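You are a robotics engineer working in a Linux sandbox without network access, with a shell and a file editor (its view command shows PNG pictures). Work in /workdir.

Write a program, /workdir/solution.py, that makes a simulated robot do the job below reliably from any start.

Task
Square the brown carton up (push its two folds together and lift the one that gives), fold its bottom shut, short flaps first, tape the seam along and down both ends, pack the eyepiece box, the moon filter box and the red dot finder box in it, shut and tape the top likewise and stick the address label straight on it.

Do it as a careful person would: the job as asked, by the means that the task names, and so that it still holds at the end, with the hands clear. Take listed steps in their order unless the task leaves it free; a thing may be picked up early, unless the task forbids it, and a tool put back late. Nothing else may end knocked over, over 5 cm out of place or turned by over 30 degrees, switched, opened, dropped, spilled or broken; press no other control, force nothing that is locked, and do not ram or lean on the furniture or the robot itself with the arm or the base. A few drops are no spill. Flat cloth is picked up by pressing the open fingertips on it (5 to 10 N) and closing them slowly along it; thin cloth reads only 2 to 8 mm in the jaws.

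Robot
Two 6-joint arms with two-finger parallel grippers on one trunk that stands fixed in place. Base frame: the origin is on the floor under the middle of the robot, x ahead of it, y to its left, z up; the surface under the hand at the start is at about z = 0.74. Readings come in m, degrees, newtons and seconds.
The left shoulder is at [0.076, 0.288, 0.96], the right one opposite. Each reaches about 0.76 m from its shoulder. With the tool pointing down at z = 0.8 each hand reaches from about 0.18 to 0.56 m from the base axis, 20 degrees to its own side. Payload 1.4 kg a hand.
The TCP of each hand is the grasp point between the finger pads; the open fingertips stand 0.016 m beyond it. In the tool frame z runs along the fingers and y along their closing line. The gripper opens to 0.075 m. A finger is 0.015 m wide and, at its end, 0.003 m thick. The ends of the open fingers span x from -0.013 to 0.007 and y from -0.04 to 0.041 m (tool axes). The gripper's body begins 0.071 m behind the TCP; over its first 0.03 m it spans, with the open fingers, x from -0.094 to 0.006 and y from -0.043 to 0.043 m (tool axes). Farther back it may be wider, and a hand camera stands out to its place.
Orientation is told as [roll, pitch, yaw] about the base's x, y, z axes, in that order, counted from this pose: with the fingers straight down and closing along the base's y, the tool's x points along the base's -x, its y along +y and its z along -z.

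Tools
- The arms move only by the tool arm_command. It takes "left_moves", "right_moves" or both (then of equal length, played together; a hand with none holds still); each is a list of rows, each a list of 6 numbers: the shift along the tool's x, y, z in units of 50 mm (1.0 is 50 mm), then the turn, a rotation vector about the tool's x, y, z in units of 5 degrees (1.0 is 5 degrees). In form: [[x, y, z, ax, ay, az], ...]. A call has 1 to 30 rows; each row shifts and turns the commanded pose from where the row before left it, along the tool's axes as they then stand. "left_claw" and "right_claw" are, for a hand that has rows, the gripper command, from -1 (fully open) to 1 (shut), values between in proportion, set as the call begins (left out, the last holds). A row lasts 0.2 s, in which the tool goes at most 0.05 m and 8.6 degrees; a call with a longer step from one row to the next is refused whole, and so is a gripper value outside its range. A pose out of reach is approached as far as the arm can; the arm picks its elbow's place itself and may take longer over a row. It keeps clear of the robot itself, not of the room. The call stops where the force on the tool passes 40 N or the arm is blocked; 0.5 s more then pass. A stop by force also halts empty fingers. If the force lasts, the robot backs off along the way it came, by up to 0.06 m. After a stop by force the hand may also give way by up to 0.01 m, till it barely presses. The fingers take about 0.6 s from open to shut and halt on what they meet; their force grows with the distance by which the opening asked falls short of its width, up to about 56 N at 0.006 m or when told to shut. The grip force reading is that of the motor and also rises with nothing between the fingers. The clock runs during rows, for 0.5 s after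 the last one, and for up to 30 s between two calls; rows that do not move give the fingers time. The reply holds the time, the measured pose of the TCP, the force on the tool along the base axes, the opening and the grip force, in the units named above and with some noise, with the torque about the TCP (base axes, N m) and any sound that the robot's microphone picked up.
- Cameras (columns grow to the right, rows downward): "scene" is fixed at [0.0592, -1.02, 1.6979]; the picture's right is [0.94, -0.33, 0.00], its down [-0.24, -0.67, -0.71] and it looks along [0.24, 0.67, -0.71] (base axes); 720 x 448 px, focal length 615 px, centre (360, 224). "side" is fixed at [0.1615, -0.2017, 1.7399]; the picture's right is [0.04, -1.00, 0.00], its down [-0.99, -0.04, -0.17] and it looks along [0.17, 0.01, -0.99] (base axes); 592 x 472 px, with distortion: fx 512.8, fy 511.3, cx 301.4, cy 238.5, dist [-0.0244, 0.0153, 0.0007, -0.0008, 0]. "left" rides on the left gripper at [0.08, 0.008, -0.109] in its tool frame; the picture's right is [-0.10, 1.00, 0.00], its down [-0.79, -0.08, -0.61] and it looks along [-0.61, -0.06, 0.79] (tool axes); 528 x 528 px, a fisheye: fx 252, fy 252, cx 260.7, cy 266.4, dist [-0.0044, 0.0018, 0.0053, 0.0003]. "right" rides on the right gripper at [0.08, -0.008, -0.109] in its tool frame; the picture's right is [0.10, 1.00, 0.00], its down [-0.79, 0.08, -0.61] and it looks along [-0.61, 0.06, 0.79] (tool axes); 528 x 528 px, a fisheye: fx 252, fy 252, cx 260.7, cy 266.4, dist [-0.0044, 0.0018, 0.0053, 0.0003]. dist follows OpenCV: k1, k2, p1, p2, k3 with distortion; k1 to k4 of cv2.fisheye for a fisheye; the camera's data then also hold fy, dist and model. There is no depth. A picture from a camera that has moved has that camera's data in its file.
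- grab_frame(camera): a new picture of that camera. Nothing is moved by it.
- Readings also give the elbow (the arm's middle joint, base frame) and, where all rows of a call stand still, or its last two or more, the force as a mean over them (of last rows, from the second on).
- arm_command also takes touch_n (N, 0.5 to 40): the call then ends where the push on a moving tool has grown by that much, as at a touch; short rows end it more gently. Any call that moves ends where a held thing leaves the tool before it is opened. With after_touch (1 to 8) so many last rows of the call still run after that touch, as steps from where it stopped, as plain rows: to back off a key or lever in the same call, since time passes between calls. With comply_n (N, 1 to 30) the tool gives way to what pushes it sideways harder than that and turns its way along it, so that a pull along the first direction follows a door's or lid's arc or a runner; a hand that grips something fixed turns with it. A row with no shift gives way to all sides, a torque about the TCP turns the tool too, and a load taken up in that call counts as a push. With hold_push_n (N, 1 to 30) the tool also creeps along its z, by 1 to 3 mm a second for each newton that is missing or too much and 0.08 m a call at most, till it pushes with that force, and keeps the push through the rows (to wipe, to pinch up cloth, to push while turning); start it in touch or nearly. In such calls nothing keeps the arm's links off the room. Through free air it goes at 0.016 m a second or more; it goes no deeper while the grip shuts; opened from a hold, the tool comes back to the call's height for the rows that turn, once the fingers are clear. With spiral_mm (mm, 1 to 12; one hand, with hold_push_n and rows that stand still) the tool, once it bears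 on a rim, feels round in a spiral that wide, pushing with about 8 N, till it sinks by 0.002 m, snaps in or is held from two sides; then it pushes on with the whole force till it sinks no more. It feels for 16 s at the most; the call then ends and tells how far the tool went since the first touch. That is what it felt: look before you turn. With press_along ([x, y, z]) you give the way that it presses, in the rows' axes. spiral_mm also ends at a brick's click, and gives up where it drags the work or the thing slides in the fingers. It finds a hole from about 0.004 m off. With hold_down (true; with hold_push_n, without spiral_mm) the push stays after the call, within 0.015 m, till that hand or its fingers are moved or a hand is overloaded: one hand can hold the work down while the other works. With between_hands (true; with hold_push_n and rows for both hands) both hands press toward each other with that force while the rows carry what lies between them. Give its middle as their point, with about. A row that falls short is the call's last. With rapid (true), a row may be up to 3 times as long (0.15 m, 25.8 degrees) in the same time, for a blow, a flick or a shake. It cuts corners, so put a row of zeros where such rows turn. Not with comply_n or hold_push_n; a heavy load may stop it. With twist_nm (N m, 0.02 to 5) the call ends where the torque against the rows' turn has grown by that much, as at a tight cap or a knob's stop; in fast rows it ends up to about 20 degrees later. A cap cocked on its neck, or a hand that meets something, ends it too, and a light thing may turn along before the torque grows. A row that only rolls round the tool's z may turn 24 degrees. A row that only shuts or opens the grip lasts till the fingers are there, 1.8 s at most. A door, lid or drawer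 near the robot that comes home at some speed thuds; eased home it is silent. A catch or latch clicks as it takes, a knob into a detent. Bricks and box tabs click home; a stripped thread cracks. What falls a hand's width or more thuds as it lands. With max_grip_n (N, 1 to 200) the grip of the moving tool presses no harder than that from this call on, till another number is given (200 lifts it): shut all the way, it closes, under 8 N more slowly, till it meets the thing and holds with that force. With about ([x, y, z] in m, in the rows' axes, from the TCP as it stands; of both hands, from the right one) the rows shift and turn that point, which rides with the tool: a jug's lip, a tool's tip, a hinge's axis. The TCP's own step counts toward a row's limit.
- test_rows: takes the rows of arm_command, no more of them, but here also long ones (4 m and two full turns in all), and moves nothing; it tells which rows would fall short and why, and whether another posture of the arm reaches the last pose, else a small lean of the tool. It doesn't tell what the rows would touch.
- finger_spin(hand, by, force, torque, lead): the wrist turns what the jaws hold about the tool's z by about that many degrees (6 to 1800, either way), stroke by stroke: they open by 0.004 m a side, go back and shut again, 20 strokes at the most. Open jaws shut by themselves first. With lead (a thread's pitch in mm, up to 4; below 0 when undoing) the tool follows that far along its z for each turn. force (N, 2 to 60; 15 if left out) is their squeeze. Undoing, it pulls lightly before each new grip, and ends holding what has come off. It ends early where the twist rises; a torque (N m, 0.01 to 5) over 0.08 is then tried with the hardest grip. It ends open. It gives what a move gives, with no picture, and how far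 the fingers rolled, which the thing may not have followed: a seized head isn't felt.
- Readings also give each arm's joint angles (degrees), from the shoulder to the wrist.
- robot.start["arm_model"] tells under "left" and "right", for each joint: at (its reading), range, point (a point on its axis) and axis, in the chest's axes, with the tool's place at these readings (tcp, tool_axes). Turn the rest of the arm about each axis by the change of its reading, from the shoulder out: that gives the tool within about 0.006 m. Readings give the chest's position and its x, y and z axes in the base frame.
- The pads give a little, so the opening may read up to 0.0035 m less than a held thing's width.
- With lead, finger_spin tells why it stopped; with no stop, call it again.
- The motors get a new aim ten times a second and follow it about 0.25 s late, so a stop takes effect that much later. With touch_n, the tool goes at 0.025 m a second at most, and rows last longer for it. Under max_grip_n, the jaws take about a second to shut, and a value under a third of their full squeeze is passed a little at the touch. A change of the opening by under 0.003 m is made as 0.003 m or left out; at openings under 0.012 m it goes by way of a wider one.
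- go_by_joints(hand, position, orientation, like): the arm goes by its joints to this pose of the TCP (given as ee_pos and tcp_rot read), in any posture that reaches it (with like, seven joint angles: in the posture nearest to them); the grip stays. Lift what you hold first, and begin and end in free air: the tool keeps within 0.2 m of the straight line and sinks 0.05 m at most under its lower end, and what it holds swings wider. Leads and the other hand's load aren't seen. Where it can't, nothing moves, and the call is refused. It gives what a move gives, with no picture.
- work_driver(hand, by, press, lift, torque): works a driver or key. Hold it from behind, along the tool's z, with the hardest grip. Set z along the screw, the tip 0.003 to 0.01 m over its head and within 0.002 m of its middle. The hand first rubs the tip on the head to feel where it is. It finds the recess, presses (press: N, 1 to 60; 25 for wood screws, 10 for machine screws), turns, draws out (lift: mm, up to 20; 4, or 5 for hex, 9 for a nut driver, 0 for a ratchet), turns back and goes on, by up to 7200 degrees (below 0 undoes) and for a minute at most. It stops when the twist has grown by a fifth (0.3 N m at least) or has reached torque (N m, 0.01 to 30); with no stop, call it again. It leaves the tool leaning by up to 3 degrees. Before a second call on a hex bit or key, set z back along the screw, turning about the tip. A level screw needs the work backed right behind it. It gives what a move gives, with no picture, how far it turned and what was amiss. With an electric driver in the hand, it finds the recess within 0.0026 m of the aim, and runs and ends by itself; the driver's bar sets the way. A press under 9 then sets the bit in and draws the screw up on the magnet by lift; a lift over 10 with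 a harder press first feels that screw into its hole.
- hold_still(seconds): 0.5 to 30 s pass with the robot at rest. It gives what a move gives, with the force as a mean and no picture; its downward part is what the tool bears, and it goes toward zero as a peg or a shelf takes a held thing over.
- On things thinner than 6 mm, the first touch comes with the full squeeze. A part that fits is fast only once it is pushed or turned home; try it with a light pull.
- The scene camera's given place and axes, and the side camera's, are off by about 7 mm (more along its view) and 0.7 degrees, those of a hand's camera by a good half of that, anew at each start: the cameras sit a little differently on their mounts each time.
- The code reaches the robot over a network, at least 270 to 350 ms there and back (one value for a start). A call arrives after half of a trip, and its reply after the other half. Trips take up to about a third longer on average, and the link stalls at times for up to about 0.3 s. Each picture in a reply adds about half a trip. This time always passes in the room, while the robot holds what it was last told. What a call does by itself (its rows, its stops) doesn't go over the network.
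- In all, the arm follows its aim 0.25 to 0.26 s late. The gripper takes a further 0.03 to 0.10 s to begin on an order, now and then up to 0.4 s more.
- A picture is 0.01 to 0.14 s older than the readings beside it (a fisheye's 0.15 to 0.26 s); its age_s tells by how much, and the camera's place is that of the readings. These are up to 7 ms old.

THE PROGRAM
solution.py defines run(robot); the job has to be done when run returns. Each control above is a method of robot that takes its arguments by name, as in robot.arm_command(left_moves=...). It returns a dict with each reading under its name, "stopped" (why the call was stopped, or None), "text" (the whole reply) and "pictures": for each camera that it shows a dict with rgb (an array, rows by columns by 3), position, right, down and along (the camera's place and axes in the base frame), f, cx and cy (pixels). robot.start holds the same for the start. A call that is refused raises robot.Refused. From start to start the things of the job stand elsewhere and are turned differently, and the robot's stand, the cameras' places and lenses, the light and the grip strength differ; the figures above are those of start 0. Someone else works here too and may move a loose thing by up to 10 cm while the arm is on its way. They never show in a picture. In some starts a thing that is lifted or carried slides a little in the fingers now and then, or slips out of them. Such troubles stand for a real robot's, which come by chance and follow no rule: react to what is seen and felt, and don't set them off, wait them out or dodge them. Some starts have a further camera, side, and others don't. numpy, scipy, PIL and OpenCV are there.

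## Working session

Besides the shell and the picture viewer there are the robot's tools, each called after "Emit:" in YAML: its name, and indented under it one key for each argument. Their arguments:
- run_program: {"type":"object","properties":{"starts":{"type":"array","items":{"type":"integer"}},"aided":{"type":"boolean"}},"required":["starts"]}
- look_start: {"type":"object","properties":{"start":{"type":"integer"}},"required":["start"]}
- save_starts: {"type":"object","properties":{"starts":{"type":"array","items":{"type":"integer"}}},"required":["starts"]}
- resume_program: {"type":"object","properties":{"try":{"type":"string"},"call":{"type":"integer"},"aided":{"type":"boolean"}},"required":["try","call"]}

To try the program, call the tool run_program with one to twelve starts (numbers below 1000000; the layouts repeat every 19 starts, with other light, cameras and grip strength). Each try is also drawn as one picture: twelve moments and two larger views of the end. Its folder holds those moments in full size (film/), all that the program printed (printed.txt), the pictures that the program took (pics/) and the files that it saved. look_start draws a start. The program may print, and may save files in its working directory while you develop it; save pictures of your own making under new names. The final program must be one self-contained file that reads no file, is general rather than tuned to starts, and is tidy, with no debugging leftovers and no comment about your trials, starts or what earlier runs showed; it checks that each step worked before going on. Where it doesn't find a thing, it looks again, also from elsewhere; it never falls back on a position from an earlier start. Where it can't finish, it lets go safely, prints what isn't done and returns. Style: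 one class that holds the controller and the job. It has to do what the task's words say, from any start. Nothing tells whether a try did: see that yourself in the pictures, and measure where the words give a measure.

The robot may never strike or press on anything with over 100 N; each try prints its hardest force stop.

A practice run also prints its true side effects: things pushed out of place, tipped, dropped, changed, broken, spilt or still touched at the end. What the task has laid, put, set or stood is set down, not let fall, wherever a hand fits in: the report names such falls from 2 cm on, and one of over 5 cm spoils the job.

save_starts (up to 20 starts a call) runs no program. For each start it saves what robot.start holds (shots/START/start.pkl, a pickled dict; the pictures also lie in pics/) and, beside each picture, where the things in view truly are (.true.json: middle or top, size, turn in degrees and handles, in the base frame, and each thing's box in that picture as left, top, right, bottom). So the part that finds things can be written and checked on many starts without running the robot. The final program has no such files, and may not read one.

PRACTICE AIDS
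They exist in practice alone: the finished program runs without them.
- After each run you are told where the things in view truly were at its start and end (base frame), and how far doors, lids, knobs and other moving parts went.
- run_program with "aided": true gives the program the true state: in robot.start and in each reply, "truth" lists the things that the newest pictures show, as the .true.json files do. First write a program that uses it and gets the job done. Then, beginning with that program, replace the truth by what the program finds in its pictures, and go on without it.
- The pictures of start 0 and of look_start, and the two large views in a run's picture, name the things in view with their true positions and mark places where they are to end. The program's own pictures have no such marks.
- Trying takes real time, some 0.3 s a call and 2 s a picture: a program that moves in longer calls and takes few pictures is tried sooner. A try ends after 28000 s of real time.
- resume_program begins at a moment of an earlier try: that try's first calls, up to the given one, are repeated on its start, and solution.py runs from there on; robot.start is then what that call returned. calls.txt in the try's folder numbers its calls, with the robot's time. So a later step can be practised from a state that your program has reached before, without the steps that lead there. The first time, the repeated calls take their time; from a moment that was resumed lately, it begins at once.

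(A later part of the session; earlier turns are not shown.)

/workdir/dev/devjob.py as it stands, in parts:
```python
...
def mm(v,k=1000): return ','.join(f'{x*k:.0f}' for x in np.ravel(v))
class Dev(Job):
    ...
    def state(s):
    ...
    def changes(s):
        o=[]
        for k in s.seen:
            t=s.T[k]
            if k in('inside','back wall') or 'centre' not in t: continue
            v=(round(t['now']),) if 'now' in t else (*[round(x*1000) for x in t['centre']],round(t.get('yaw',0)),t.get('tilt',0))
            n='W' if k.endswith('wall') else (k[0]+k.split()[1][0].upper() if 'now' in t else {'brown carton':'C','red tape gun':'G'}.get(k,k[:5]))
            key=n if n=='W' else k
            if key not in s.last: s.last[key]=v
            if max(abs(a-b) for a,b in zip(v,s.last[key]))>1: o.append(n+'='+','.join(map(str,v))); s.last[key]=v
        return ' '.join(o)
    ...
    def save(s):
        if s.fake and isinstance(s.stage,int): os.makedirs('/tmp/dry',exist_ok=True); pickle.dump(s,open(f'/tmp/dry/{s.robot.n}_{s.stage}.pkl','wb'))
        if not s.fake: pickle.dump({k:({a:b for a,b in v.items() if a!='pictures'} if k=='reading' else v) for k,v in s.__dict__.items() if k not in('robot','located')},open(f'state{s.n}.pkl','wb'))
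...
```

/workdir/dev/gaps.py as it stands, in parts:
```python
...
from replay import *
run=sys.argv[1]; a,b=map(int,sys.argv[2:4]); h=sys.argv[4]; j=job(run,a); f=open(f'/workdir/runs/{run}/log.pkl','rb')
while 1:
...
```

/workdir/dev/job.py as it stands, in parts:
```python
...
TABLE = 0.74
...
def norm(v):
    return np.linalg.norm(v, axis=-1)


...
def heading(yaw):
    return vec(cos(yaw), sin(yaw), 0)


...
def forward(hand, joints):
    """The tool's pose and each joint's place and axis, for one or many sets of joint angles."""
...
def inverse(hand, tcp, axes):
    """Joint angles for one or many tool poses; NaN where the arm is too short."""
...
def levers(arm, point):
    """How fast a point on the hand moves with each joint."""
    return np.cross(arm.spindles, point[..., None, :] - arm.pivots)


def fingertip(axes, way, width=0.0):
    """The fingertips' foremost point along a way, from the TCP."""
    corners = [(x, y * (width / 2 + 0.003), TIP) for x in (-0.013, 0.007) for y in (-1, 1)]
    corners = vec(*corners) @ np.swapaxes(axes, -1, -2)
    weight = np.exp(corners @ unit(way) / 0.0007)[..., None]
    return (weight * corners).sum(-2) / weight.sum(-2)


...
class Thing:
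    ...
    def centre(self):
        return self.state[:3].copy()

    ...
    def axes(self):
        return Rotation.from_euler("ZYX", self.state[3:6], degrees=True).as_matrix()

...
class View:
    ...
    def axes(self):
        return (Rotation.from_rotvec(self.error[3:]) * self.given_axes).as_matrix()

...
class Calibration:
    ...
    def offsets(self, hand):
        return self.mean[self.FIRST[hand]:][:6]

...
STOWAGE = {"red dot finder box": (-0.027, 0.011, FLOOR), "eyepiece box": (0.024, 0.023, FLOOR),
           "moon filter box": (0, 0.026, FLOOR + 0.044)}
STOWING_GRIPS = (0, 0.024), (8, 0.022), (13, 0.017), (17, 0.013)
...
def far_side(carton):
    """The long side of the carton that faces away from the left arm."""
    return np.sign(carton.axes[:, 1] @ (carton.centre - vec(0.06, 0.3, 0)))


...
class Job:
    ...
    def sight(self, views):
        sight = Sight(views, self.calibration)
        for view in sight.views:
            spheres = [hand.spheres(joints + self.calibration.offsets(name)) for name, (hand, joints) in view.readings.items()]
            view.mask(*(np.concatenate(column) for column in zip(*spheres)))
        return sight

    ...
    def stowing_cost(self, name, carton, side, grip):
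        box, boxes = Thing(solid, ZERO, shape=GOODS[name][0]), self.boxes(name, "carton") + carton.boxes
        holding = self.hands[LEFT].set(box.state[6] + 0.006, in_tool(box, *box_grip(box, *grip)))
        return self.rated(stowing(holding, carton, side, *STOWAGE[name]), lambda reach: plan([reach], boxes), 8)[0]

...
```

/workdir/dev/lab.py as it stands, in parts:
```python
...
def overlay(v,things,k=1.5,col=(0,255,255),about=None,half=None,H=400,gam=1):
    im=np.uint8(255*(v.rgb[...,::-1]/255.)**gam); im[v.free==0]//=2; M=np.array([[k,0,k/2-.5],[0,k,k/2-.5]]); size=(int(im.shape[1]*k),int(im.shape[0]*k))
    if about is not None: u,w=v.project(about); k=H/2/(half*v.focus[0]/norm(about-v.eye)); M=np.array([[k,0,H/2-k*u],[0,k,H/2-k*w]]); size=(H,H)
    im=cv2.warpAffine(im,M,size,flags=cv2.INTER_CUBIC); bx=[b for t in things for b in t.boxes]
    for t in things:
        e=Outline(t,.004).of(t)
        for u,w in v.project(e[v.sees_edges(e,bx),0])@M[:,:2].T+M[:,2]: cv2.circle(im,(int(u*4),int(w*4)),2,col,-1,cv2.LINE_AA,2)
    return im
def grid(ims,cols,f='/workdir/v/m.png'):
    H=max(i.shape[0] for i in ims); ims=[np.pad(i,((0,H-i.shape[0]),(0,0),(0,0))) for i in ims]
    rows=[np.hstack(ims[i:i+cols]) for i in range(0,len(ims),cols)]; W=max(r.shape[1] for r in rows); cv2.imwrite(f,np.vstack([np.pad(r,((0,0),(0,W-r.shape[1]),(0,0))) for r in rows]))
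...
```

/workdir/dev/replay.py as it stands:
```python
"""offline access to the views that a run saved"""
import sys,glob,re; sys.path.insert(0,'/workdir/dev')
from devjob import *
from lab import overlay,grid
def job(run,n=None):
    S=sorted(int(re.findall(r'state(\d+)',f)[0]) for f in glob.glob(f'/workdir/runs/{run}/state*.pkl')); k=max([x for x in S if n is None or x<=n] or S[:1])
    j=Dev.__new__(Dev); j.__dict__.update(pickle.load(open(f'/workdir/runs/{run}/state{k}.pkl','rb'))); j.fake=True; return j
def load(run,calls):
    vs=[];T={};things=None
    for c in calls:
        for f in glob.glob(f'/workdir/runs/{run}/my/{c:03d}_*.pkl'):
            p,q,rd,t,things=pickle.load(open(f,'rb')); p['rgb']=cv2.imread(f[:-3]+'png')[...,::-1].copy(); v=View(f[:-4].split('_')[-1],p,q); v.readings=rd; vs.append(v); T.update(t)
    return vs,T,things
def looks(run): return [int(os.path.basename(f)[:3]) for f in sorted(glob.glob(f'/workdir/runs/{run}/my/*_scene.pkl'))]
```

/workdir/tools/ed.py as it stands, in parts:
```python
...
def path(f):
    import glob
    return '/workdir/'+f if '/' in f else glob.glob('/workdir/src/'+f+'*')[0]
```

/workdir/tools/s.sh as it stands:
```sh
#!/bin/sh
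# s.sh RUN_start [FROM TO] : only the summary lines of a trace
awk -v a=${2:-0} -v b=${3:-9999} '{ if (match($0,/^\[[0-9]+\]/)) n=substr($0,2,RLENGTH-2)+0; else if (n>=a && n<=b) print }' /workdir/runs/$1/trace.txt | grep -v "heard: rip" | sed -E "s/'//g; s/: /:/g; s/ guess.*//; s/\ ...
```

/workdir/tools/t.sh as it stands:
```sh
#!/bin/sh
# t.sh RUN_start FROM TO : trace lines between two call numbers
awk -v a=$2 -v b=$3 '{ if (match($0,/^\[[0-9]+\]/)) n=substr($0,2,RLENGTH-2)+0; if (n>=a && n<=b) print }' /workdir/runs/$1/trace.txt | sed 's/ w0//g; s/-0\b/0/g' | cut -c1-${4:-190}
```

```bash
cd /workdir; cat dev/lab.py | head -40; ls runs/073_start1/my | grep png | tr '\n' ' '; tools/t.sh 072_start1 60 100 150 | grep -n "est\|bend" | head -50
```

```text
import sys,json,glob,time,pickle,os; sys.path.insert(0,'/workdir/dev')
from job import *
np.set_printoptions(precision=3,suppress=True,linewidth=200)
def qread(r,h): return inverse(h,vec(*r[h+'_ee_pos']),Rotation.from_euler('xyz',r[h+'_tcp_rot'],degrees=True).as_matrix()@TOOL_DOWN)
def loadview(f):
    d=json.load(open(f[:-4]+'.json')); d['rgb']=cv2.imread(f)[...,::-1].copy(); name=[k for k in('left','right','scene') if k in os.path.basename(f).split('.')[0].split('_')[:2]][0]
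    v=View(name,d,qread(d['r'],name) if name in HANDS else None); v.r=d['r']; v.T={t['name'].replace('brown carton ',''):t for t in d.get('truth') or []}; v.f=f; return v
def domask(v,cal):
    S=[arm_spheres(h,qread(v.r,h)+cal.offsets(h),hand_spheres(h,v.r[h+'_grip_width'])) for h in HANDS]
    v.mask(np.vstack([s[0] for s in S]),np.concatenate([s[1] for s in S]))
def sight(views,cal):
    s=Sight(views,cal)
    for v in s.views: domask(v,cal)
    return s
def overlay(v,things,k=1.5,col=(0,255,255),about=None,half=None,H=400,gam=1):
    im=np.uint8(255*(v.rgb[...,::-1]/255.)**gam); im[v.free==0]//=2; M=np.array([[k,0,k/2-.5],[0,k,k/2-.5]]); size=(int(im.shape[1]*k),int(im.shape[0]*k))
    if about is not None: u,w=v.project(about); k=H/2/(half*v.focus[0]/norm(about-v.eye)); M=np.array([[k,0,H/2-k*u],[0,k,H/2-k*w]]); size=(H,H)
    im=cv2.warpAffine(im,M,size,flags=cv2.INTER_CUBIC); bx=[b for t in things for b in t.boxes]
    for t in things:
        e=Outline(t,.004).of(t)
        for u,w in v.project(e[v.sees_edges(e,bx),0])@M[:,:2].T+M[:,2]: cv2.circle(im,(int(u*4),int(w*4)),2,col,-1,cv2.LINE_AA,2)
    return im
def grid(ims,cols,f='/workdir/v/m.png'):
    H=max(i.shape[0] for i in ims); ims=[np.pad(i,((0,H-i.shape[0]),(0,0),(0,0))) for i in ims]
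    rows=[np.hstack(ims[i:i+cols]) for i in range(0,len(ims),cols)]; W=max(r.shape[1] for r in rows); cv2.imwrite(f,np.vstack([np.pad(r,((0,0),(0,W-r.shape[1]),(0,0))) for r in rows]))
def truth_things(T):
    o={}
    for k in GOODS:
        if k in T: o[k]=Thing(solid,T[k]["centre"],T[k]["yaw"],shape=GOODS[k][0],colour=GOODS[k][1])
    if 'goods board' in T: o['board']=Thing(solid,T["goods board"]["centre"],T["goods board"]["yaw"],shape=BOARD)
    if 'red tape gun' in T: o['gun']=Thing(gun_parts,T['red tape gun']['centre'],T['red tape gun']['yaw'])
    if 'address label' in T: o['feeder']=Thing(feeder_parts,T['address label']['centre'],T['address label']['yaw'])
    if 'brown carton' in T: t=T['brown carton']; o['carton']=Thing(carton_parts,vec(*t['centre'][:2],TABLE+PLY+.075*sin(2))+.075*heading(t['yaw']),t['yaw'],0,90,[2]+[0]*8)
    return o
103_left.png 104_right.png 116_left.png 117_right.png 118_scene.png 121_left.png 122_right.png 134_left.png 135_right.png 136_scene.png 139_left.png 140_right.png 150_left.png 151_right.png 152_scene.png 156_left.png 157_right.png 170_left.png 171_right.png 172_scene.png 175_left.png 176_right.png 6:  65 bend l1.8/t36a160c-131 r0.9/t54a-124c-164
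11:[70] 158 bend |l 430,-123,1001 e0,11,1 F-4,5,-1 w30 |r 542,-293,947 e9,-17,-6 F4,-4,0 C=418,-231,866,-56,90 rB=2 lB=13
12:[70]   est 16 eff 0.0 bias 0,-2,2
13:[71] 159 bend |l 437,-140,994 e3,12,11 F0,1,4 w30 |r 543,-291,949 e12,-21,-1 F0,-3,-1 rB=4 lB=30
14:[71]   est 31 eff 0.8 bias 0,-1,0
15:[72] 160 bend |l 443,-149,986 e2,8,20 F-4,5,2 w30 |r 544,-293,949 e5,-8,2 F1,-2,-1 C=420,-231,866,-56,90 lB=42 fB=-3
16:[72]   est 42 eff -1.0 bias -1,0,-2
17:[73] 162 bend |l 451,-159,974 e6,3,27 F-3,3,4 w30 |r 548,-297,950 e1,-2,3 F-3,2,-2 C=423,-236,866,-55,90 rB=2 lB=55 W=86
18:[73]   est 54 eff -1.0 bias -1,0,-4
19:[74] 163 bend |l 454,-164,965 e7,0,33 F0,3,4 w30 |r 549,-300,950 e1,2,2 F2,0,1 C=424,-238,866,-56,90 lB=65
20:[74]   est 64 eff 0.9 bias 1,-1,-5
21:[75] 164 bend |l 457,-169,951 e12,-5,36 F1,0,4 w29 |r 546,-302,945 e0,2,-5 F2,0,1 lB=79
22:[75]   est 79 eff 0.2 bias 2,-1,-5
23:[76] 165 bend |l 457,-170,933 e16,-9,33 F-1,-1,3 w29 |r 548,-303,945 e-3,4,-8 F0,0,-1 lB=96
24:[76]   est 97 eff 0.1 bias 4,-2,-5
25:[78] 169 bend |l 445,-150,1017 e1,-2,12 F-2,4,-1 w30 |r 555,-317,972 e-1,0,4 F-4,2,-2 C=425,-242,866,-56,90 lB=52 fB=-1
28:  82 bend r4.9/t54a-124c-164 l0.1/t36a82c-141
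33:[87] 183 bend |l 434,-100,919 e-7,13,-4 F-5,6,0 |r 531,-278,984 e19,-21,0 F5,-5,2 w30 C=425,-240,867,-56,90 rB=14
34:[87]   est 15 eff 0.0 bias 0,1,-1
35:[88] 185 bend |l 432,-101,915 e-5,14,-13 F-1,3,1 |r 522,-263,977 e26,-22,4 F4,-4,2 w30 rB=34 bB=0
36:[88]   est 33 eff 0.5 bias 1,3,0
37:[89] 186 bend |l 429,-99,913 e-1,10,-9 F1,2,1 |r 518,-254,973 e24,-20,9 F3,-4,2 w30 C=423,-238,866,-55,90 rB=42
38:[89]   est 43 eff -1.0 bias 2,5,2
39:[90] 187 bend |l 428,-99,912 e1,5,-2 F1,1,1 |r 514,-244,968 e22,-14,15 F3,-3,4 w30 rB=54 bB=-2
40:[90]   est 54 eff -1.0 bias 3,6,2
41:[91] 188 bend |l 427,-98,911 e1,4,1 F-2,1,0 |r 511,-239,959 e21,-10,17 F3,-2,6 w30 rB=62
42:[91]   est 63 eff 0.6 bias 1,6,2
43:[92] 189 bend |l 427,-97,912 e-2,4,2 F-3,3,0 |r 504,-233,951 e18,-5,18 F2,-1,4 w30 rB=74
44:[92]   est 74 eff 0.1 bias -1,6,2
45:[93] 190 bend |l 427,-97,912 e-1,3,3 F-2,2,-1 |r 502,-231,939 e17,1,27 F0,1,4 w30 rB=85
46:[93]   est 86 eff 0.6 bias -1,6,2
47:[94] 191 bend |l 427,-97,912 e-1,2,4 F-2,2,0 |r 501,-232,928 e14,6,26 F2,0,5 w30 C=422,-240,866,-55,90 rB=96
48:[94]   est 97 eff 1.0 bias -2,5,2
49:[96] 195 bend |l 416,-80,928 e1,-1,-7 F-2,0,-1 |r 516,-254,1004 e-1,-2,-8 F-2,1,-1 w30 rB=52
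52:  100 bend l2.3/t45a141c132 r6.2/t36a-106c-105
```

```bash
cd /workdir; cat > /tmp/a.py <<'E'
import sys; sys.path.insert(0,'/workdir/dev')
from replay import *
run='073_start1'; ims=[]
for n in (103,104,139,140,175,176):
    j=job(run,n if n>110 else 118); vs,T,things=load(run,[n]); s=Job.sight(j,vs); c=things['carton']
    ims.append(overlay(s.views[0],[c],k=1.0))
grid(ims,3)
E
python /tmp/a.py
```

```text
(no output)
```

View /workdir/v/m.png

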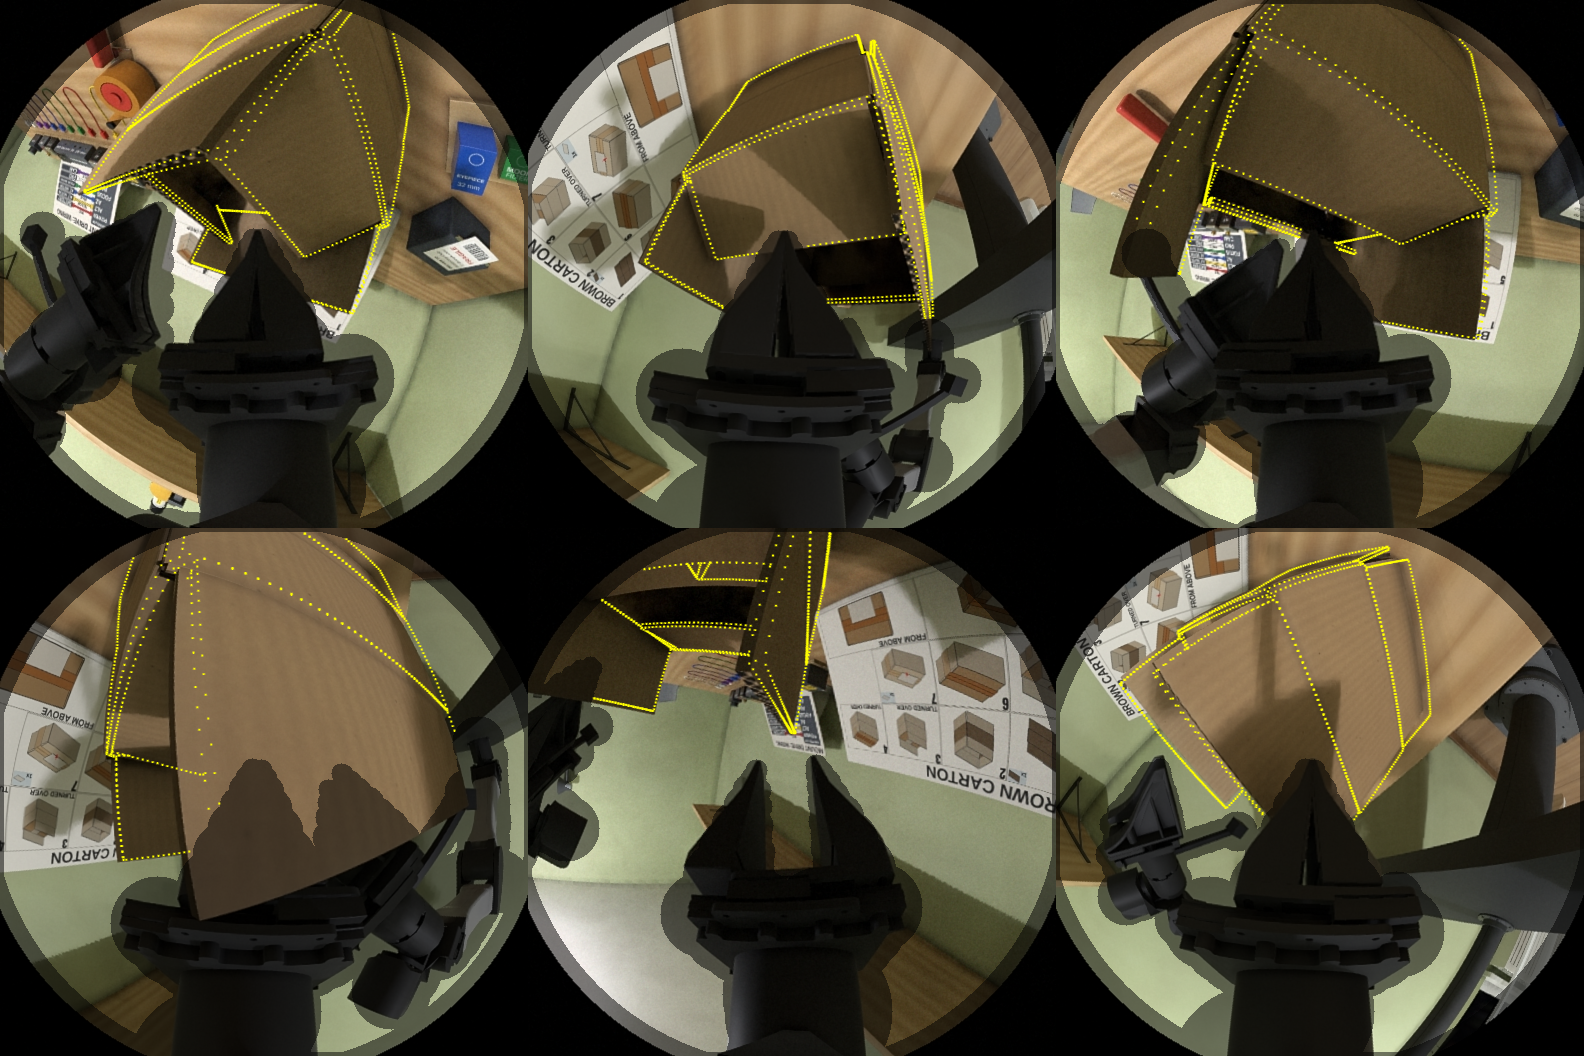

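```bash
cd /workdir; cat > /tmp/a.py <<'E'
import sys; sys.path.insert(0,'/workdir/dev')
from replay import *
run='073_start1'; ims=[]
for n in (103,104,121,122,139,140,156,157,175,176):
    j=job(run,n if n>110 else 118); vs,T,things=load(run,[n]); s=Job.sight(j,vs); c=things['carton']
    sp=np.r_[.01,.01,.01,3,3,3,2,[3]*4,[0]*4]
    (f,),(sc,)=s.fit([c],[sp],reaches=(12,8,6,4,3,2))
    v=s.views[0]; arm=forward(v.name,v.joints+j.calibration.offsets(v.name)); tip=arm.tcp+arm.axes@vec(0,0,TIP)
    print(n,v.name,f'{sc:.2f}','tip err in carton axes',mm((tip-f.centre)@f.axes-(tip-c.centre)@c.axes),mm(f.state[3:11]-c.state[3:11],1))
E
python /tmp/a.py; tools/t.sh 072_start1 118 135 150 | cut -c1-140
```

```text
103 left 0.54 tip err in carton axes 1,-3,-1 -0,1,-0,-1,-2,-2,1,-0
104 right 0.58 tip err in carton axes 3,-1,-3 -0,-1,-1,-0,-0,1,0,-1
121 left 0.56 tip err in carton axes 1,-1,-1 -1,-1,2,-1,-0,-1,-0,0
122 right 0.50 tip err in carton axes 3,2,-2 -1,-1,-0,0,0,0,-0,-0
139 left 0.56 tip err in carton axes 0,-1,-0 -1,0,1,-1,-1,-1,0,2
140 right 0.47 tip err in carton axes 3,1,-0 -1,-1,-1,0,0,0,0,0
156 left 0.54 tip err in carton axes -1,-3,-1 -1,-0,0,1,0,-0,1,-0
157 right 0.44 tip err in carton axes 3,0,-0 -1,-1,-1,1,-0,0,0,0
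175 left 0.47 tip err in carton axes -2,1,-3 -0,-0,0,0,-1,-0,-0,2
176 right 0.56 tip err in carton axes 4,3,3 0,-0,0,-0,1,0,1,0
[120] 236 travel |l 541,-140,1013 e-3,-3,13 F0,0,1 w30 |r 401,-266,970 e2,1,2 F-1,0,0 
[121] 237 settle |l 539,-142,972 e0,0,-12 F3,-2,0 w30 |r 401,-264,943 e1,0,5 F0,0,0 
[122] 238 settle |l 542,-141,984 e-2,-3,-8 F0,0,-1 w30 |r 400,-264,941 e-2,2,-1 F0,0,0 
[123] 239 settle |l 542,-141,984 e0,-5,-7 F2,-2,1 w30 |r 403,-266,944 e-2,1,-3 F-2,0,-1 
[124] 241 bend |l 520,-155,976 e26,11,-3 F4,1,0 w30 |r 419,-257,950 e-13,-8,-11 F-5,-1,0 C=418,-241,866,-56,90 fB=3 bB=3
[124]   est 19 eff 0.0 bias 2,-2,4
[125] 243 bend |l 513,-161,974 e48,20,19 F6,2,3 w30 |r 418,-257,950 e-13,-12,-15 F-3,-2,1 C=416,-241,866,-56,90 bB=9
[125]   est 26 eff -1.0 bias -1,3,7
[126] 244 bend |l 509,-166,973 e51,23,22 F5,3,2 w30 |r 413,-259,949 e-8,-10,-8 F-3,-3,0 C=412,-244,866,-57,90 fT=4
[126]   est 27 eff -1.0 bias -5,6,10
[127] 246 bend |l 508,-168,972 e61,23,44 F4,7,4 w31 |r 413,-259,949 e-14,-13,-10 F-4,-4,2 fB=5
[127]   est 30 eff 0.2 bias -7,8,13
[128] 247 bend |l 505,-170,971 e69,26,50 F5,6,4 w31 |r 414,-259,948 e-16,-17,-12 F-3,-4,2 bB=13
[128]   est 32 eff 1.5 bias -8,10,15
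[129] 248 bend |l 515,-167,977 e87,31,62 F1,0,0 w30 |r 407,-262,944 e-25,-23,-17 F-1,-1,0 C=409,-247,866,-57,90 fB=1 bB=2 fT=2
     > stopped in row 1 (left hand): the arm was blocked; the commanded pose is now the measured one
[131] 253 bend |l 524,-155,1010 e-10,-4,-2 F-2,2,0 w30 |r 401,-267,968 e5,3,-2 F0,1,-1 C=414,-243,866,-56,90
[132] 255 travel |l 429,-89,1074 e-2,-2,-6 F-3,3,-2 w30 |r 382,-213,1086 e1,-2,3 F-2,0,-1 
  track 137 sc57 at 476,-201,866 y124 err -3,1,0 y0.2 W88/88 fl 3,112,0,80 {'lB': 89, 'rB': 84} guess -7,-4,0 y0
  let go at 137
```

```bash
cd /workdir; cat dev/foldforce.py; echo ------; cat dev/flex.py | head -40
```

```text
import re,glob,sys,numpy as np
for d in sorted(glob.glob('/workdir/runs/0[5-9][0-9]_start*/trace.txt')+glob.glob('/workdir/runs/1*_start*/trace.txt')):
    if d.split('/')[3]<sys.argv[1]: continue
    prev=None; rows=[]; head=None
    for l in open(d):
        m=re.match(r'  (\d+) bend (\S+) (\S+)',l)
        if m: head=m; rows=[]
        m=re.match(r'\[\d+\] \d+ bend \|l (\S+) e(\S+) F(\S+) w(\d+) \|r (\S+) e(\S+) F(\S+) w(\d+)',l)
        if m and head:
            o=0 if head[2][0]=='l' else 4; v=lambda s:np.array([float(x) for x in s.split(',')]); rows.append((np.linalg.norm(v(m[2+o])),np.linalg.norm(v(m[3+o]))))
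        m=re.match(r'  track \d+ sc\S+ at (\S+) (y\S+) .* W(\d+)/(\d+) fl (\S+) (\{.*\})',l)
        if m:
            cur=eval(m[6]); e='T' if 'lT' in cur and cur.get('fB')==90 else 'B'; g=lambda c,k:c.get(k+e,0)
            if head and rows and prev and min(g(prev,'l'),g(prev,'r'))>65 and abs(g(prev,'l')-g(cur,'l'))<6 and not (min(g(prev,'l'),g(prev,'r'))<80) and max(g(prev,'f'),g(prev,'b'))<8:
                r=np.array(rows); print(d.split('/')[3][1:].replace('_start','_'),head[1],e,at,head[2],f'lag{r[:,0].max():.0f} F{r[:,1].max():.0f} n{len(r)}',f"-> f{g(cur,'f')} b{g(cur,'b')}")
            prev=cur; at=m[1]+m[2]; head=None
------
import sys; sys.path.insert(0,'/workdir/dev')
from replay import *
def torque(h,q,load=0):
    a=forward(h,q); P=[(a.pivots[2],10,2),(a.pivots[3],8,3),(a.pivots[4],5,4),(a.tcp+a.axes@vec(-.035,0,-.1),8,6),(a.tcp,load,6)]
    return -sum(levers(a,p)[:,2]*w*(np.arange(6)<k) for p,w,k in P)
D=[]
for f in sorted(glob.glob('/tmp/poses_*.pkl')):
    res,cal=pickle.load(open(f,'rb'))
    for h in HANDS:
        R=[r for r in res if r['hand']==h and r['sc']>.5]
        for r in R:
            r['J']=r['eff'][:,cal.FIRST[h]:][:,:12]; r['tau']=torque(h,r['q'],r['held']); d=forward(h,r['q']).tcp-r['eye']
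            r['M']=np.hstack([np.eye(3),np.cross(np.eye(3),d).T]); r['W']=np.linalg.inv(np.linalg.inv(r['H'])+np.diag(np.r_[[.001]*3,[.003]*3]**2))
        D.append((f[11:-4]+h[0],R))
base=np.r_[np.radians([1.5,3,3,3.5,2,3]),[.003,.003,.004],np.radians([.35]*3)]
def fit(feat,sd,show=False):
    chi=[];E=[];C=[]
    for name,R in D:
        A=[np.hstack([r['J'],r['J'][:,:6]@feat(r)]) for r in R]; P=np.diag(np.r_[base,sd]**-2.); w=np.ones(len(R))
        for _ in range(4):
            x=np.linalg.solve(P+sum(k*a.T@r['W']@a for a,r,k in zip(A,R,w)),sum(k*a.T@r['W']@r['e'] for a,r,k in zip(A,R,w)))
            c=np.array([(r['e']-a@x)@r['W']@(r['e']-a@x) for a,r in zip(A,R)]); w=1/(1+c/20)
        chi+=list(c); E+=[r['M']@(r['e']-a@x) for a,r in zip(A,R)]; C.append(x)
        if show: print(' ',name,mm(np.degrees(x[:6]),10),'|',mm(np.degrees(x[12:]),100))
    return f'chi med {np.median(chi):.1f} tcp sd {mm(np.std(E,0),10000)} coef mean {mm(np.degrees(np.mean(C,0)[12:]),100)} sd {mm(np.degrees(np.std(C,0)[12:]),100)}'
if __name__=='__main__':
    print('tau sd',np.std([r['tau'] for _,R in D for r in R],0),np.mean([r['tau'] for _,R in D for r in R],0))
    print('A',fit(lambda r:np.zeros((6,0)),[]))
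    print('B flex',fit(lambda r:np.diag(r['tau'])[:,1:],np.radians([.5,.5,3,3,3])))
    print('C sign',fit(lambda r:np.diag(np.tanh(r['tau']/.05))[:,3:],np.radians([1,1,1])))
    print('D scale',fit(lambda r:np.diag(r['q']-np.radians([30,30,90,40,90,0])),np.radians([2]*6)))
    print('E sin2',fit(lambda r:np.hstack([np.diag(np.sin(r['q'])),np.diag(np.cos(r['q']))]),np.radians([1]*12)))
```

```bash
cd /workdir; cat > dev/foldflex.py <<'E'
"""how far the read fingertip lies beyond the true flap, against the lag of the arm"""
import sys,glob; sys.path.insert(0,'/workdir/dev')
from replay import *
def log(run):
    f=open(f'/workdir/runs/{run}/log.pkl','rb')
    while True:
        try: yield pickle.load(f)
        except EOFError: return
R=[]
for d in sorted(glob.glob('/workdir/runs/06[7-9]*')+glob.glob('/workdir/runs/07*')+glob.glob('/workdir/runs/08*')):
    run=os.path.basename(d)
    if not os.path.exists(d+'/log.pkl'): continue
    bends={int(n) for n in re.findall(r'\[(\d+)\]   est',open(d+'/trace.txt').read())}
    if not bends: continue
    cal=job(run).calibration
    for n,ctl,aim,r in log(run):
        if n not in bends: continue
        T={t['name'].replace('brown carton ',''):t for t in r.get('truth') or []}
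        for h in HANDS:
            w=r[h+'_grip_width']
            if abs(w-.03)>.004: continue
            q=inverse(h,vec(*r[h+'_ee_pos']),Rotation.from_euler('xyz',r[h+'_tcp_rot'],degrees=True).as_matrix()@TOOL_DOWN); arm=forward(h,q+cal.offsets(h))
            F=[t for k,t in T.items() if 'flap' in k and 'centre' in t and t['centre'][2]>.86]
            if not F or 'brown carton' not in T or 'back wall' not in T: continue
            t=min(F,key=lambda t:norm(vec(*t['centre'])-arm.tcp)); c=(vec(*T['brown carton']['centre'])+T['back wall']['centre'])/2; p=vec(*t['centre'])
            if not 6<t['now']<65: continue
            out=max((heading(T['brown carton']['yaw']+a) for a in (0,90,180,270)),key=lambda o:o@(p-c)); nrm=out*cos(t['now'])+Z*sin(t['now'])
            def tip(q):
                a=forward(h,q); return a.tcp+fingertip(a.axes,-nrm)+a.axes[:,1]*np.sign(a.axes[:,1]@out)*(w/2+.002)
            pen=PLY/2+PLY/2*cos(t['now'])*0-(tip(q+cal.offsets(h))-p)@nrm; J=levers(arm,tip(q+cal.offsets(h)))@-nrm
            R.append((pen,*(J*(aim[h]-q)),t['now'],np.degrees(np.arccos(-arm.axes[2,2])),(J*J/JOINT_STIFFNESS).sum(),r[h+'_force']@nrm,hash(run+h)%100000,n,run))
A=np.array([r[:-1] for r in R]); np.save('/tmp/foldflex.npy',A); print(len(A)); y=A[:,0]*1000; lag=A[:,1:7]*1000
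def fit(name,*cols):
    M=np.column_stack([np.ones(len(y)),*cols]); w=np.ones(len(y))
    for _ in range(10): x=np.linalg.lstsq(M*w[:,None],y*w,rcond=None)[0]; e=y-M@x; w=1/np.sqrt(1+(e/4)**2)
    print(name,x.round(2),'sd',e.std().round(1),'mad',np.median(abs(e)).round(1),'max',abs(e).max().round(0)); return e
fit('const'); fit('F',A[:,10]); e=fit('lag',lag.sum(1)); fit('big/wrist',lag[:,:3].sum(1),lag[:,3:].sum(1)); fit('each',*lag.T); fit('lag+F',lag.sum(1),A[:,10]); fit('lag+angle',lag.sum(1),A[:,7])
for lo,hi in ((0,15),(15,30),(30,45),(45,60),(60,80),(80,130)):
    m=(lag.sum(1)>lo)&(lag.sum(1)<=hi); print(lo,hi,m.sum(),y[m].mean().round(1),y[m].std().round(1))
E
python dev/foldflex.py
```

```text
476
const [5.01] sd 6.9 mad 3.2 max 83.0
F [-4.35  1.45] sd 6.8 mad 2.5 max 89.0
lag [-0.05  0.15] sd 6.1 mad 1.9 max 87.0
big/wrist [0.19 0.17 0.11] sd 6.0 mad 1.8 max 86.0
each [ 2.48  0.17 -0.06  0.05 -0.02  0.25 -0.21] sd 5.9 mad 1.2 max 85.0
lag+F [ 0.65  0.16 -0.15] sd 6.0 mad 1.9 max 86.0
lag+angle [ 3.17  0.14 -0.08] sd 6.0 mad 1.6 max 88.0
0 15 48 5.1 13.3
15 30 186 3.5 4.4
30 45 67 7.3 5.2
45 60 82 9.2 3.7
60 80 56 12.5 4.7
80 130 36 12.5 2.8
```

```bash
cd /workdir; python - <<'E'
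import re
s=open('dev/foldflex.py').read()
s=s.replace("hash(run+h)%100000,n,run))","hash(run+h)%100000,n,*J,*(aim[h]-q),run))")
open('dev/foldflex.py','w').write(s)
E
python dev/foldflex.py >/dev/null; cat > /tmp/a.py <<'E'
import numpy as np
np.set_printoptions(precision=2,suppress=True,linewidth=200)
A=np.load('/tmp/foldflex.npy'); A=A[abs(A[:,0])<.03]; y=A[:,0]*1000; J=A[:,13:19]*1000; d=A[:,19:25]; lag=J*d
print('sd J',J.std(0),'mean|d|',np.degrees(abs(d)).mean(0))
def fit(name,*cols,c=1):
    M=np.column_stack([np.ones(len(y))*c,*cols]); w=np.ones(len(y))
    for _ in range(10): x=np.linalg.lstsq(M*w[:,None],y*w,rcond=None)[0]; e=y-M@x; w=1/np.sqrt(1+(e/4)**2)
    print(name,x,'sd',e.std().round(1),'mad',np.median(abs(e)).round(2)); return e
fit('lag',lag.sum(1),c=0); fit('each0',*lag.T,c=0); fit('1,5',lag[:,0],lag[:,4],c=0); fit('1,5,c',lag[:,0],lag[:,4])
S=J*np.tanh(d/.02)*np.pi/180
fit('sign',*S.T,c=0); fit('sign+lag',*S.T,lag.sum(1),c=0); fit('s15+l15',S[:,0],S[:,4],lag[:,0],lag[:,4],c=0); fit('s15+l',S[:,0],S[:,4],lag.sum(1),c=0)
E
python /tmp/a.py
```

```text
sd J [225.61 111.77 161.92 129.44  57.96  24.6 ] mean|d| [1.78 1.3  1.23 3.74 2.82 1.25]
lag [0.   0.15] sd 4.2 mad 1.85
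each0 [0.   0.18 0.07 0.04 0.07 0.22 1.  ] sd 4.0 mad 1.32
1,5 [0.   0.19 0.41] sd 4.1 mad 1.7
1,5,c [2.04 0.18 0.23] sd 4.0 mad 1.2
sign [ 0.    0.55  0.19 -0.03  0.18  1.96 -0.66] sd 3.9 mad 1.3
sign+lag [ 0.    0.24 -0.04 -0.18  0.05  1.79 -0.66  0.07] sd 3.9 mad 1.11
s15+l15 [0.   0.26 1.79 0.07 0.13] sd 4.0 mad 1.09
s15+l [0.   0.26 1.78 0.06] sd 3.9 mad 1.15
```

```bash
cd /workdir; cat >> dev/foldflex.py <<'E'
if len(sys.argv)>1:
    G={}
    for r in R: G.setdefault((r[-1],r[11]),[]).append(r)
    for k,L in G.items():
        runs=[[L[0]]]
        for r in L[1:]:
            if r[12]-runs[-1][-1][12]>2: runs.append([])
            runs[-1].append(r)
        for S in runs:
            if max(sum(r[1:7]) for r in S)>float(sys.argv[1]): print(k[0][1:].replace('_start','_'),int(S[0][12]),f't{S[0][8]:.0f} c{S[0][9]*1000:.1f}',' '.join(f'{r[7]:.0f}:{sum(r[1:7])/r[9]:.1f}' for r in S[:7]))
E
python dev/foldflex.py .06 | tail -n +15; tools/s.sh 072_start1 137 400 110 | grep -v "let go" | head -20
```

```text
68_12 123 t62 c7.0 7:3.6 14:6.4 15:7.0 25:7.9 38:7.4 56:6.4
68_5 113 t62 c7.0 14:6.8 15:7.6 24:8.8 37:8.3 61:6.0
68_8 125 t62 c7.4 13:6.9 14:7.3 18:8.7 32:8.6 50:7.3
71_1 124 t70 c8.9 10:6.2 11:6.7 13:8.2 16:9.4 19:10.3
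71_1 146 t71 c8.6 10:6.8 12:6.4 13:7.2 14:8.8 15:10.1
71_1 169 t71 c8.0 10:5.5 12:6.0 14:6.5 15:8.1 17:9.3 18:10.6 19:11.9
71_1 192 t71 c8.0 13:6.1 15:6.1 17:6.5 18:8.1 20:9.4 20:10.5
71_1 215 t70 c7.9 13:6.1 16:5.7 17:6.5 18:8.0 19:9.2 20:10.5 22:11.6
71_5 547 t53 c7.1 9:4.5 11:7.4 12:8.7 13:10.3 20:11.5 53:8.4
71_7 120 t61 c8.3 12:6.2 14:7.0 22:8.2 38:7.5 58:6.1
71_8 151 t53 c6.5 7:4.0 15:6.8 19:7.4 21:8.1 28:9.4 41:8.7
71_8 112 t52 c7.3 16:5.0 25:5.6 36:5.2 44:5.1 51:5.4 57:6.2 61:6.8
72_0 116 t53 c8.1 9:4.2 13:6.1 15:6.8 26:7.7 45:6.3 59:5.5
72_0 493 t29 c7.9 7:12.5 8:13.1
72_1 125 t60 c9.3 9:6.1 9:6.6 10:8.0 13:9.2
72_1 148 t60 c9.0 8:5.8 9:6.3 12:7.8 14:8.9
72_1 170 t61 c8.0 8:3.8 12:5.8 13:6.5 16:7.7 21:9.1 20:9.8 18:10.1
72_1 193 t51 c8.9 16:5.5 16:5.1 16:5.7 16:6.6 17:8.4 18:9.7
72_1 217 t62 c7.9 14:6.3 16:6.0 16:6.8 17:8.5 20:9.7 22:10.8 24:11.3
72_2 148 t52 c6.8 11:5.2 12:5.6 12:6.0 12:7.0 15:8.3 22:9.5 34:10.1
72_2 592 t45 c7.3 7:3.2 14:5.8 14:6.4 17:7.2 17:8.3 18:9.6 18:10.6
72_2 614 t53 c6.3 18:6.1 18:6.2 18:6.7 18:8.1 19:9.2 19:10.2
72_2 634 t27 c6.7 18:5.8 18:5.0 18:5.7 19:6.6 19:8.2 20:9.2
72_2 80 t53 c7.3 13:4.2 27:5.7 35:5.1 39:5.4 50:5.2 58:5.2 61:6.2
72_7 121 t61 c8.9 12:6.6 12:7.4 15:9.4 32:9.8
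72_7 495 t53 c7.5 8:4.3 12:7.0 14:7.7 19:9.1 30:9.0 32:9.5 33:10.9
 track 142 sc57 at 476,-201,866 y124 err -3,1,0 y0.2 W88/88 fl 3,112,-0,80 {lB:89, rB:84}
 142 bend l8.3/t63a116c172 r0.7/t63a-111c-131
 > stopped in row 2 (left hand):the arm was blocked (hand on something outside); the commanded pose is now the
 track 160 sc56 at 463,-203,866 y129 err -2,1,0 y-0.4 W88/88 fl 1,112,1,82 {lB:89, rB:84}
 track 165 sc56 at 462,-206,866 y129 err -3,-2,0 y-0.1 W88/88 fl 2,113,2,82 {lB:89, rB:84}
 165 bend l7.0/t63a116c-159 r1.3/t54a-124c168
 track 184 sc57 at 442,-220,866 y123 err -2,1,0 y0.7 W89/88 fl 7,112,-0,81 {lB:89, bB:7, rB:84}
 track 189 sc55 at 441,-220,866 y123 err -3,1,0 y0.6 W89/88 fl 7,112,0,82 {lB:89, bB:7, rB:84}
 189 bend l10.3/t54a112c100 r2.0/t63a-111c148
 > stopped in row 2 (left hand):the arm was blocked (hand on something outside); the commanded pose is now the
 track 207 sc59 at 421,-235,866 y126 err -2,-1,0 y0.2 W88/88 fl 10,114,0,83 {lB:89, bB:8, rB:84}
 track 212 sc53 at 421,-233,866 y126 err -2,1,0 y-0.1 W89/88 fl 10,114,0,82 {lB:89, bB:8, rB:84}
 212 bend l8.7/t63a105c-180 r1.9/t36a176c129
 > stopped in row 1 (left hand):the arm was blocked (hand on something outside); the commanded pose is now the
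 track 234 sc62 at 413,-238,866 y127 err -2,0,0 y0.6 W89/88 fl 12,111,3,82 {lB:89, bB:12, rB:85}
UNFINISHED 4 fold the long bottom flaps
```

```bash
cd /workdir; ls /tmp/dry | grep "_7.pkl" | tr '\n' ' '; cat tools/dry.sh; cat > /tmp/a.py <<'E'
import sys,glob; sys.path.insert(0,'/workdir/dev')
from replay import *
import fake
for L in (0,1,2,7,8,17):
    run=f'072_start{L}'; m=re.findall(r'== (\d+) 7 ',open(f'/workdir/runs/{run}/trace.txt').read())
    if not m: continue
    j=job(run,int(m[0])); c=j.carton; side=far_side(c); print(L,mm(c.centre[:2]),round(c.yaw),side)
    for name,places in (('eyepiece box',[(-.005,.023,.0035),(-.005,.03,.0035),(-.005,.023,.009)]),('moon filter box',[(a,.04,f) for f in (.0075,.0125,.0175) for a in (.05,-.05)]),('red dot finder box',[(0,.016,.0475)])):
        for p in places:
            STOWAGE[name]=(p[0],p[1],TABLE+p[2]+1e-9)
            print('  ',name[:3],p,[round(j.stowing_cost(name,c,side,g),1) for g in STOWING_GRIPS])
E
python /tmp/a.py 2>&1 | sed 's/np.float64//g' | head -50
```

```text
0_7.pkl 10_7.pkl 1_7.pkl 7_7.pkl #!/bin/sh
# dry.sh LAYOUTS_A LAYOUTS_B STEPS [width]
cd /workdir; python dev/dryrun.py $1 $3 > /tmp/o1 2>&1 &
python dev/dryrun.py $2 $3 > /tmp/o2 2>&1; wait
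cat /tmp/o1 /tmp/o2 | grep -v "^==" | tr '\n' ' ' | sed -E 's/LAYOUT/\n/g; s/  */ /g; s#/t[0-9]+a-?[0-9]+c-?[0-9]+##g; s/ [0-9]+ ([a-z_]{3,6}) ([lr][0-9i])/ \1 \2/g' | cut -c1-${4:-300}
0 346,-189 105 -1.0
   eye (-0.005, 0.023, 0.0035) [inf, (14.0), (4.9), (1.1)]
   eye (-0.005, 0.03, 0.0035) [inf, (16.2), (6.3), (3.0)]
   eye (-0.005, 0.023, 0.009) [(22.3), (4.7), (0.8), (0.6)]
   moo (0.05, 0.04, 0.0075) [(26.1), inf, inf, (26.1)]
   moo (-0.05, 0.04, 0.0075) [(28.6), inf, inf, (30.1)]
   moo (0.05, 0.04, 0.0125) [(25.9), inf, inf, (20.2)]
   moo (-0.05, 0.04, 0.0125) [(28.7), inf, inf, (24.2)]
   moo (0.05, 0.04, 0.0175) [(25.8), (25.8), (19.7), (10.6)]
   moo (-0.05, 0.04, 0.0175) [(28.9), inf, (24.3), (14.9)]
   red (0, 0.016, 0.0475) [(2.4), (1.9), (1.5), (0.7)]
2 367,-108 115 -1.0
   eye (-0.005, 0.023, 0.0035) [inf, (13.2), (3.8), (0.7)]
   eye (-0.005, 0.03, 0.0035) [(26.4), (12.3), (6.0), (2.5)]
   eye (-0.005, 0.023, 0.009) [(19.3), (3.6), (0.3), (0.1)]
   moo (0.05, 0.04, 0.0075) [(29.9), inf, inf, (28.1)]
   moo (-0.05, 0.04, 0.0075) [(30.5), inf, inf, (27.4)]
   moo (0.05, 0.04, 0.0125) [inf, inf, (29.1), (16.5)]
   moo (-0.05, 0.04, 0.0125) [inf, inf, (29.1), (14.2)]
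   moo (0.05, 0.04, 0.0175) [inf, (26.8), (18.6), (10.2)]
   moo (-0.05, 0.04, 0.0175) [inf, (26.8), (15.2), (6.7)]
   red (0, 0.016, 0.0475) [(0.1), (0.1), (0.1), (0.1)]
7 485,-50 125 -1.0
   eye (-0.005, 0.023, 0.0035) [inf, (15.2), (6.0), (2.2)]
   eye (-0.005, 0.03, 0.0035) [inf, (16.2), (7.9), (4.4)]
   eye (-0.005, 0.023, 0.009) [(22.4), (5.5), (2.2), (1.9)]
   moo (0.05, 0.04, 0.0075) [inf, inf, inf, (29.9)]
   moo (-0.05, 0.04, 0.0075) [(31.9), inf, inf, (28.1)]
   moo (0.05, 0.04, 0.0125) [inf, inf, inf, (20.6)]
   moo (-0.05, 0.04, 0.0125) [(31.9), inf, inf, (19.2)]
   moo (0.05, 0.04, 0.0175) [inf, inf, (21.7), (14.2)]
   moo (-0.05, 0.04, 0.0175) [(31.9), (31.1), (18.7), (10.3)]
   red (0, 0.016, 0.0475) [(4.0), (2.8), (2.4), (2.2)]
17 341,-148 105 -1.0
   eye (-0.005, 0.023, 0.0035) [inf, (13.5), (4.7), (1.0)]
   eye (-0.005, 0.03, 0.0035) [inf, (14.6), (6.2), (2.9)]
   eye (-0.005, 0.023, 0.009) [(20.0), (3.8), (0.6), (0.1)]
   moo (0.05, 0.04, 0.0075) [(27.4), inf, inf, (27.2)]
   moo (-0.05, 0.04, 0.0075) [(27.8), inf, inf, (25.4)]
   moo (0.05, 0.04, 0.0125) [(27.3), inf, inf, (19.4)]
   moo (-0.05, 0.04, 0.0125) [(27.7), inf, inf, (17.9)]
   moo (0.05, 0.04, 0.0175) [(27.2), (27.7), (19.8), (10.3)]
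   moo (-0.05, 0.04, 0.0175) [(27.6), (27.3), (17.3), (9.0)]
   red (0, 0.016, 0.0475) [(1.5), (0.4), (0.2), (0.2)]
```

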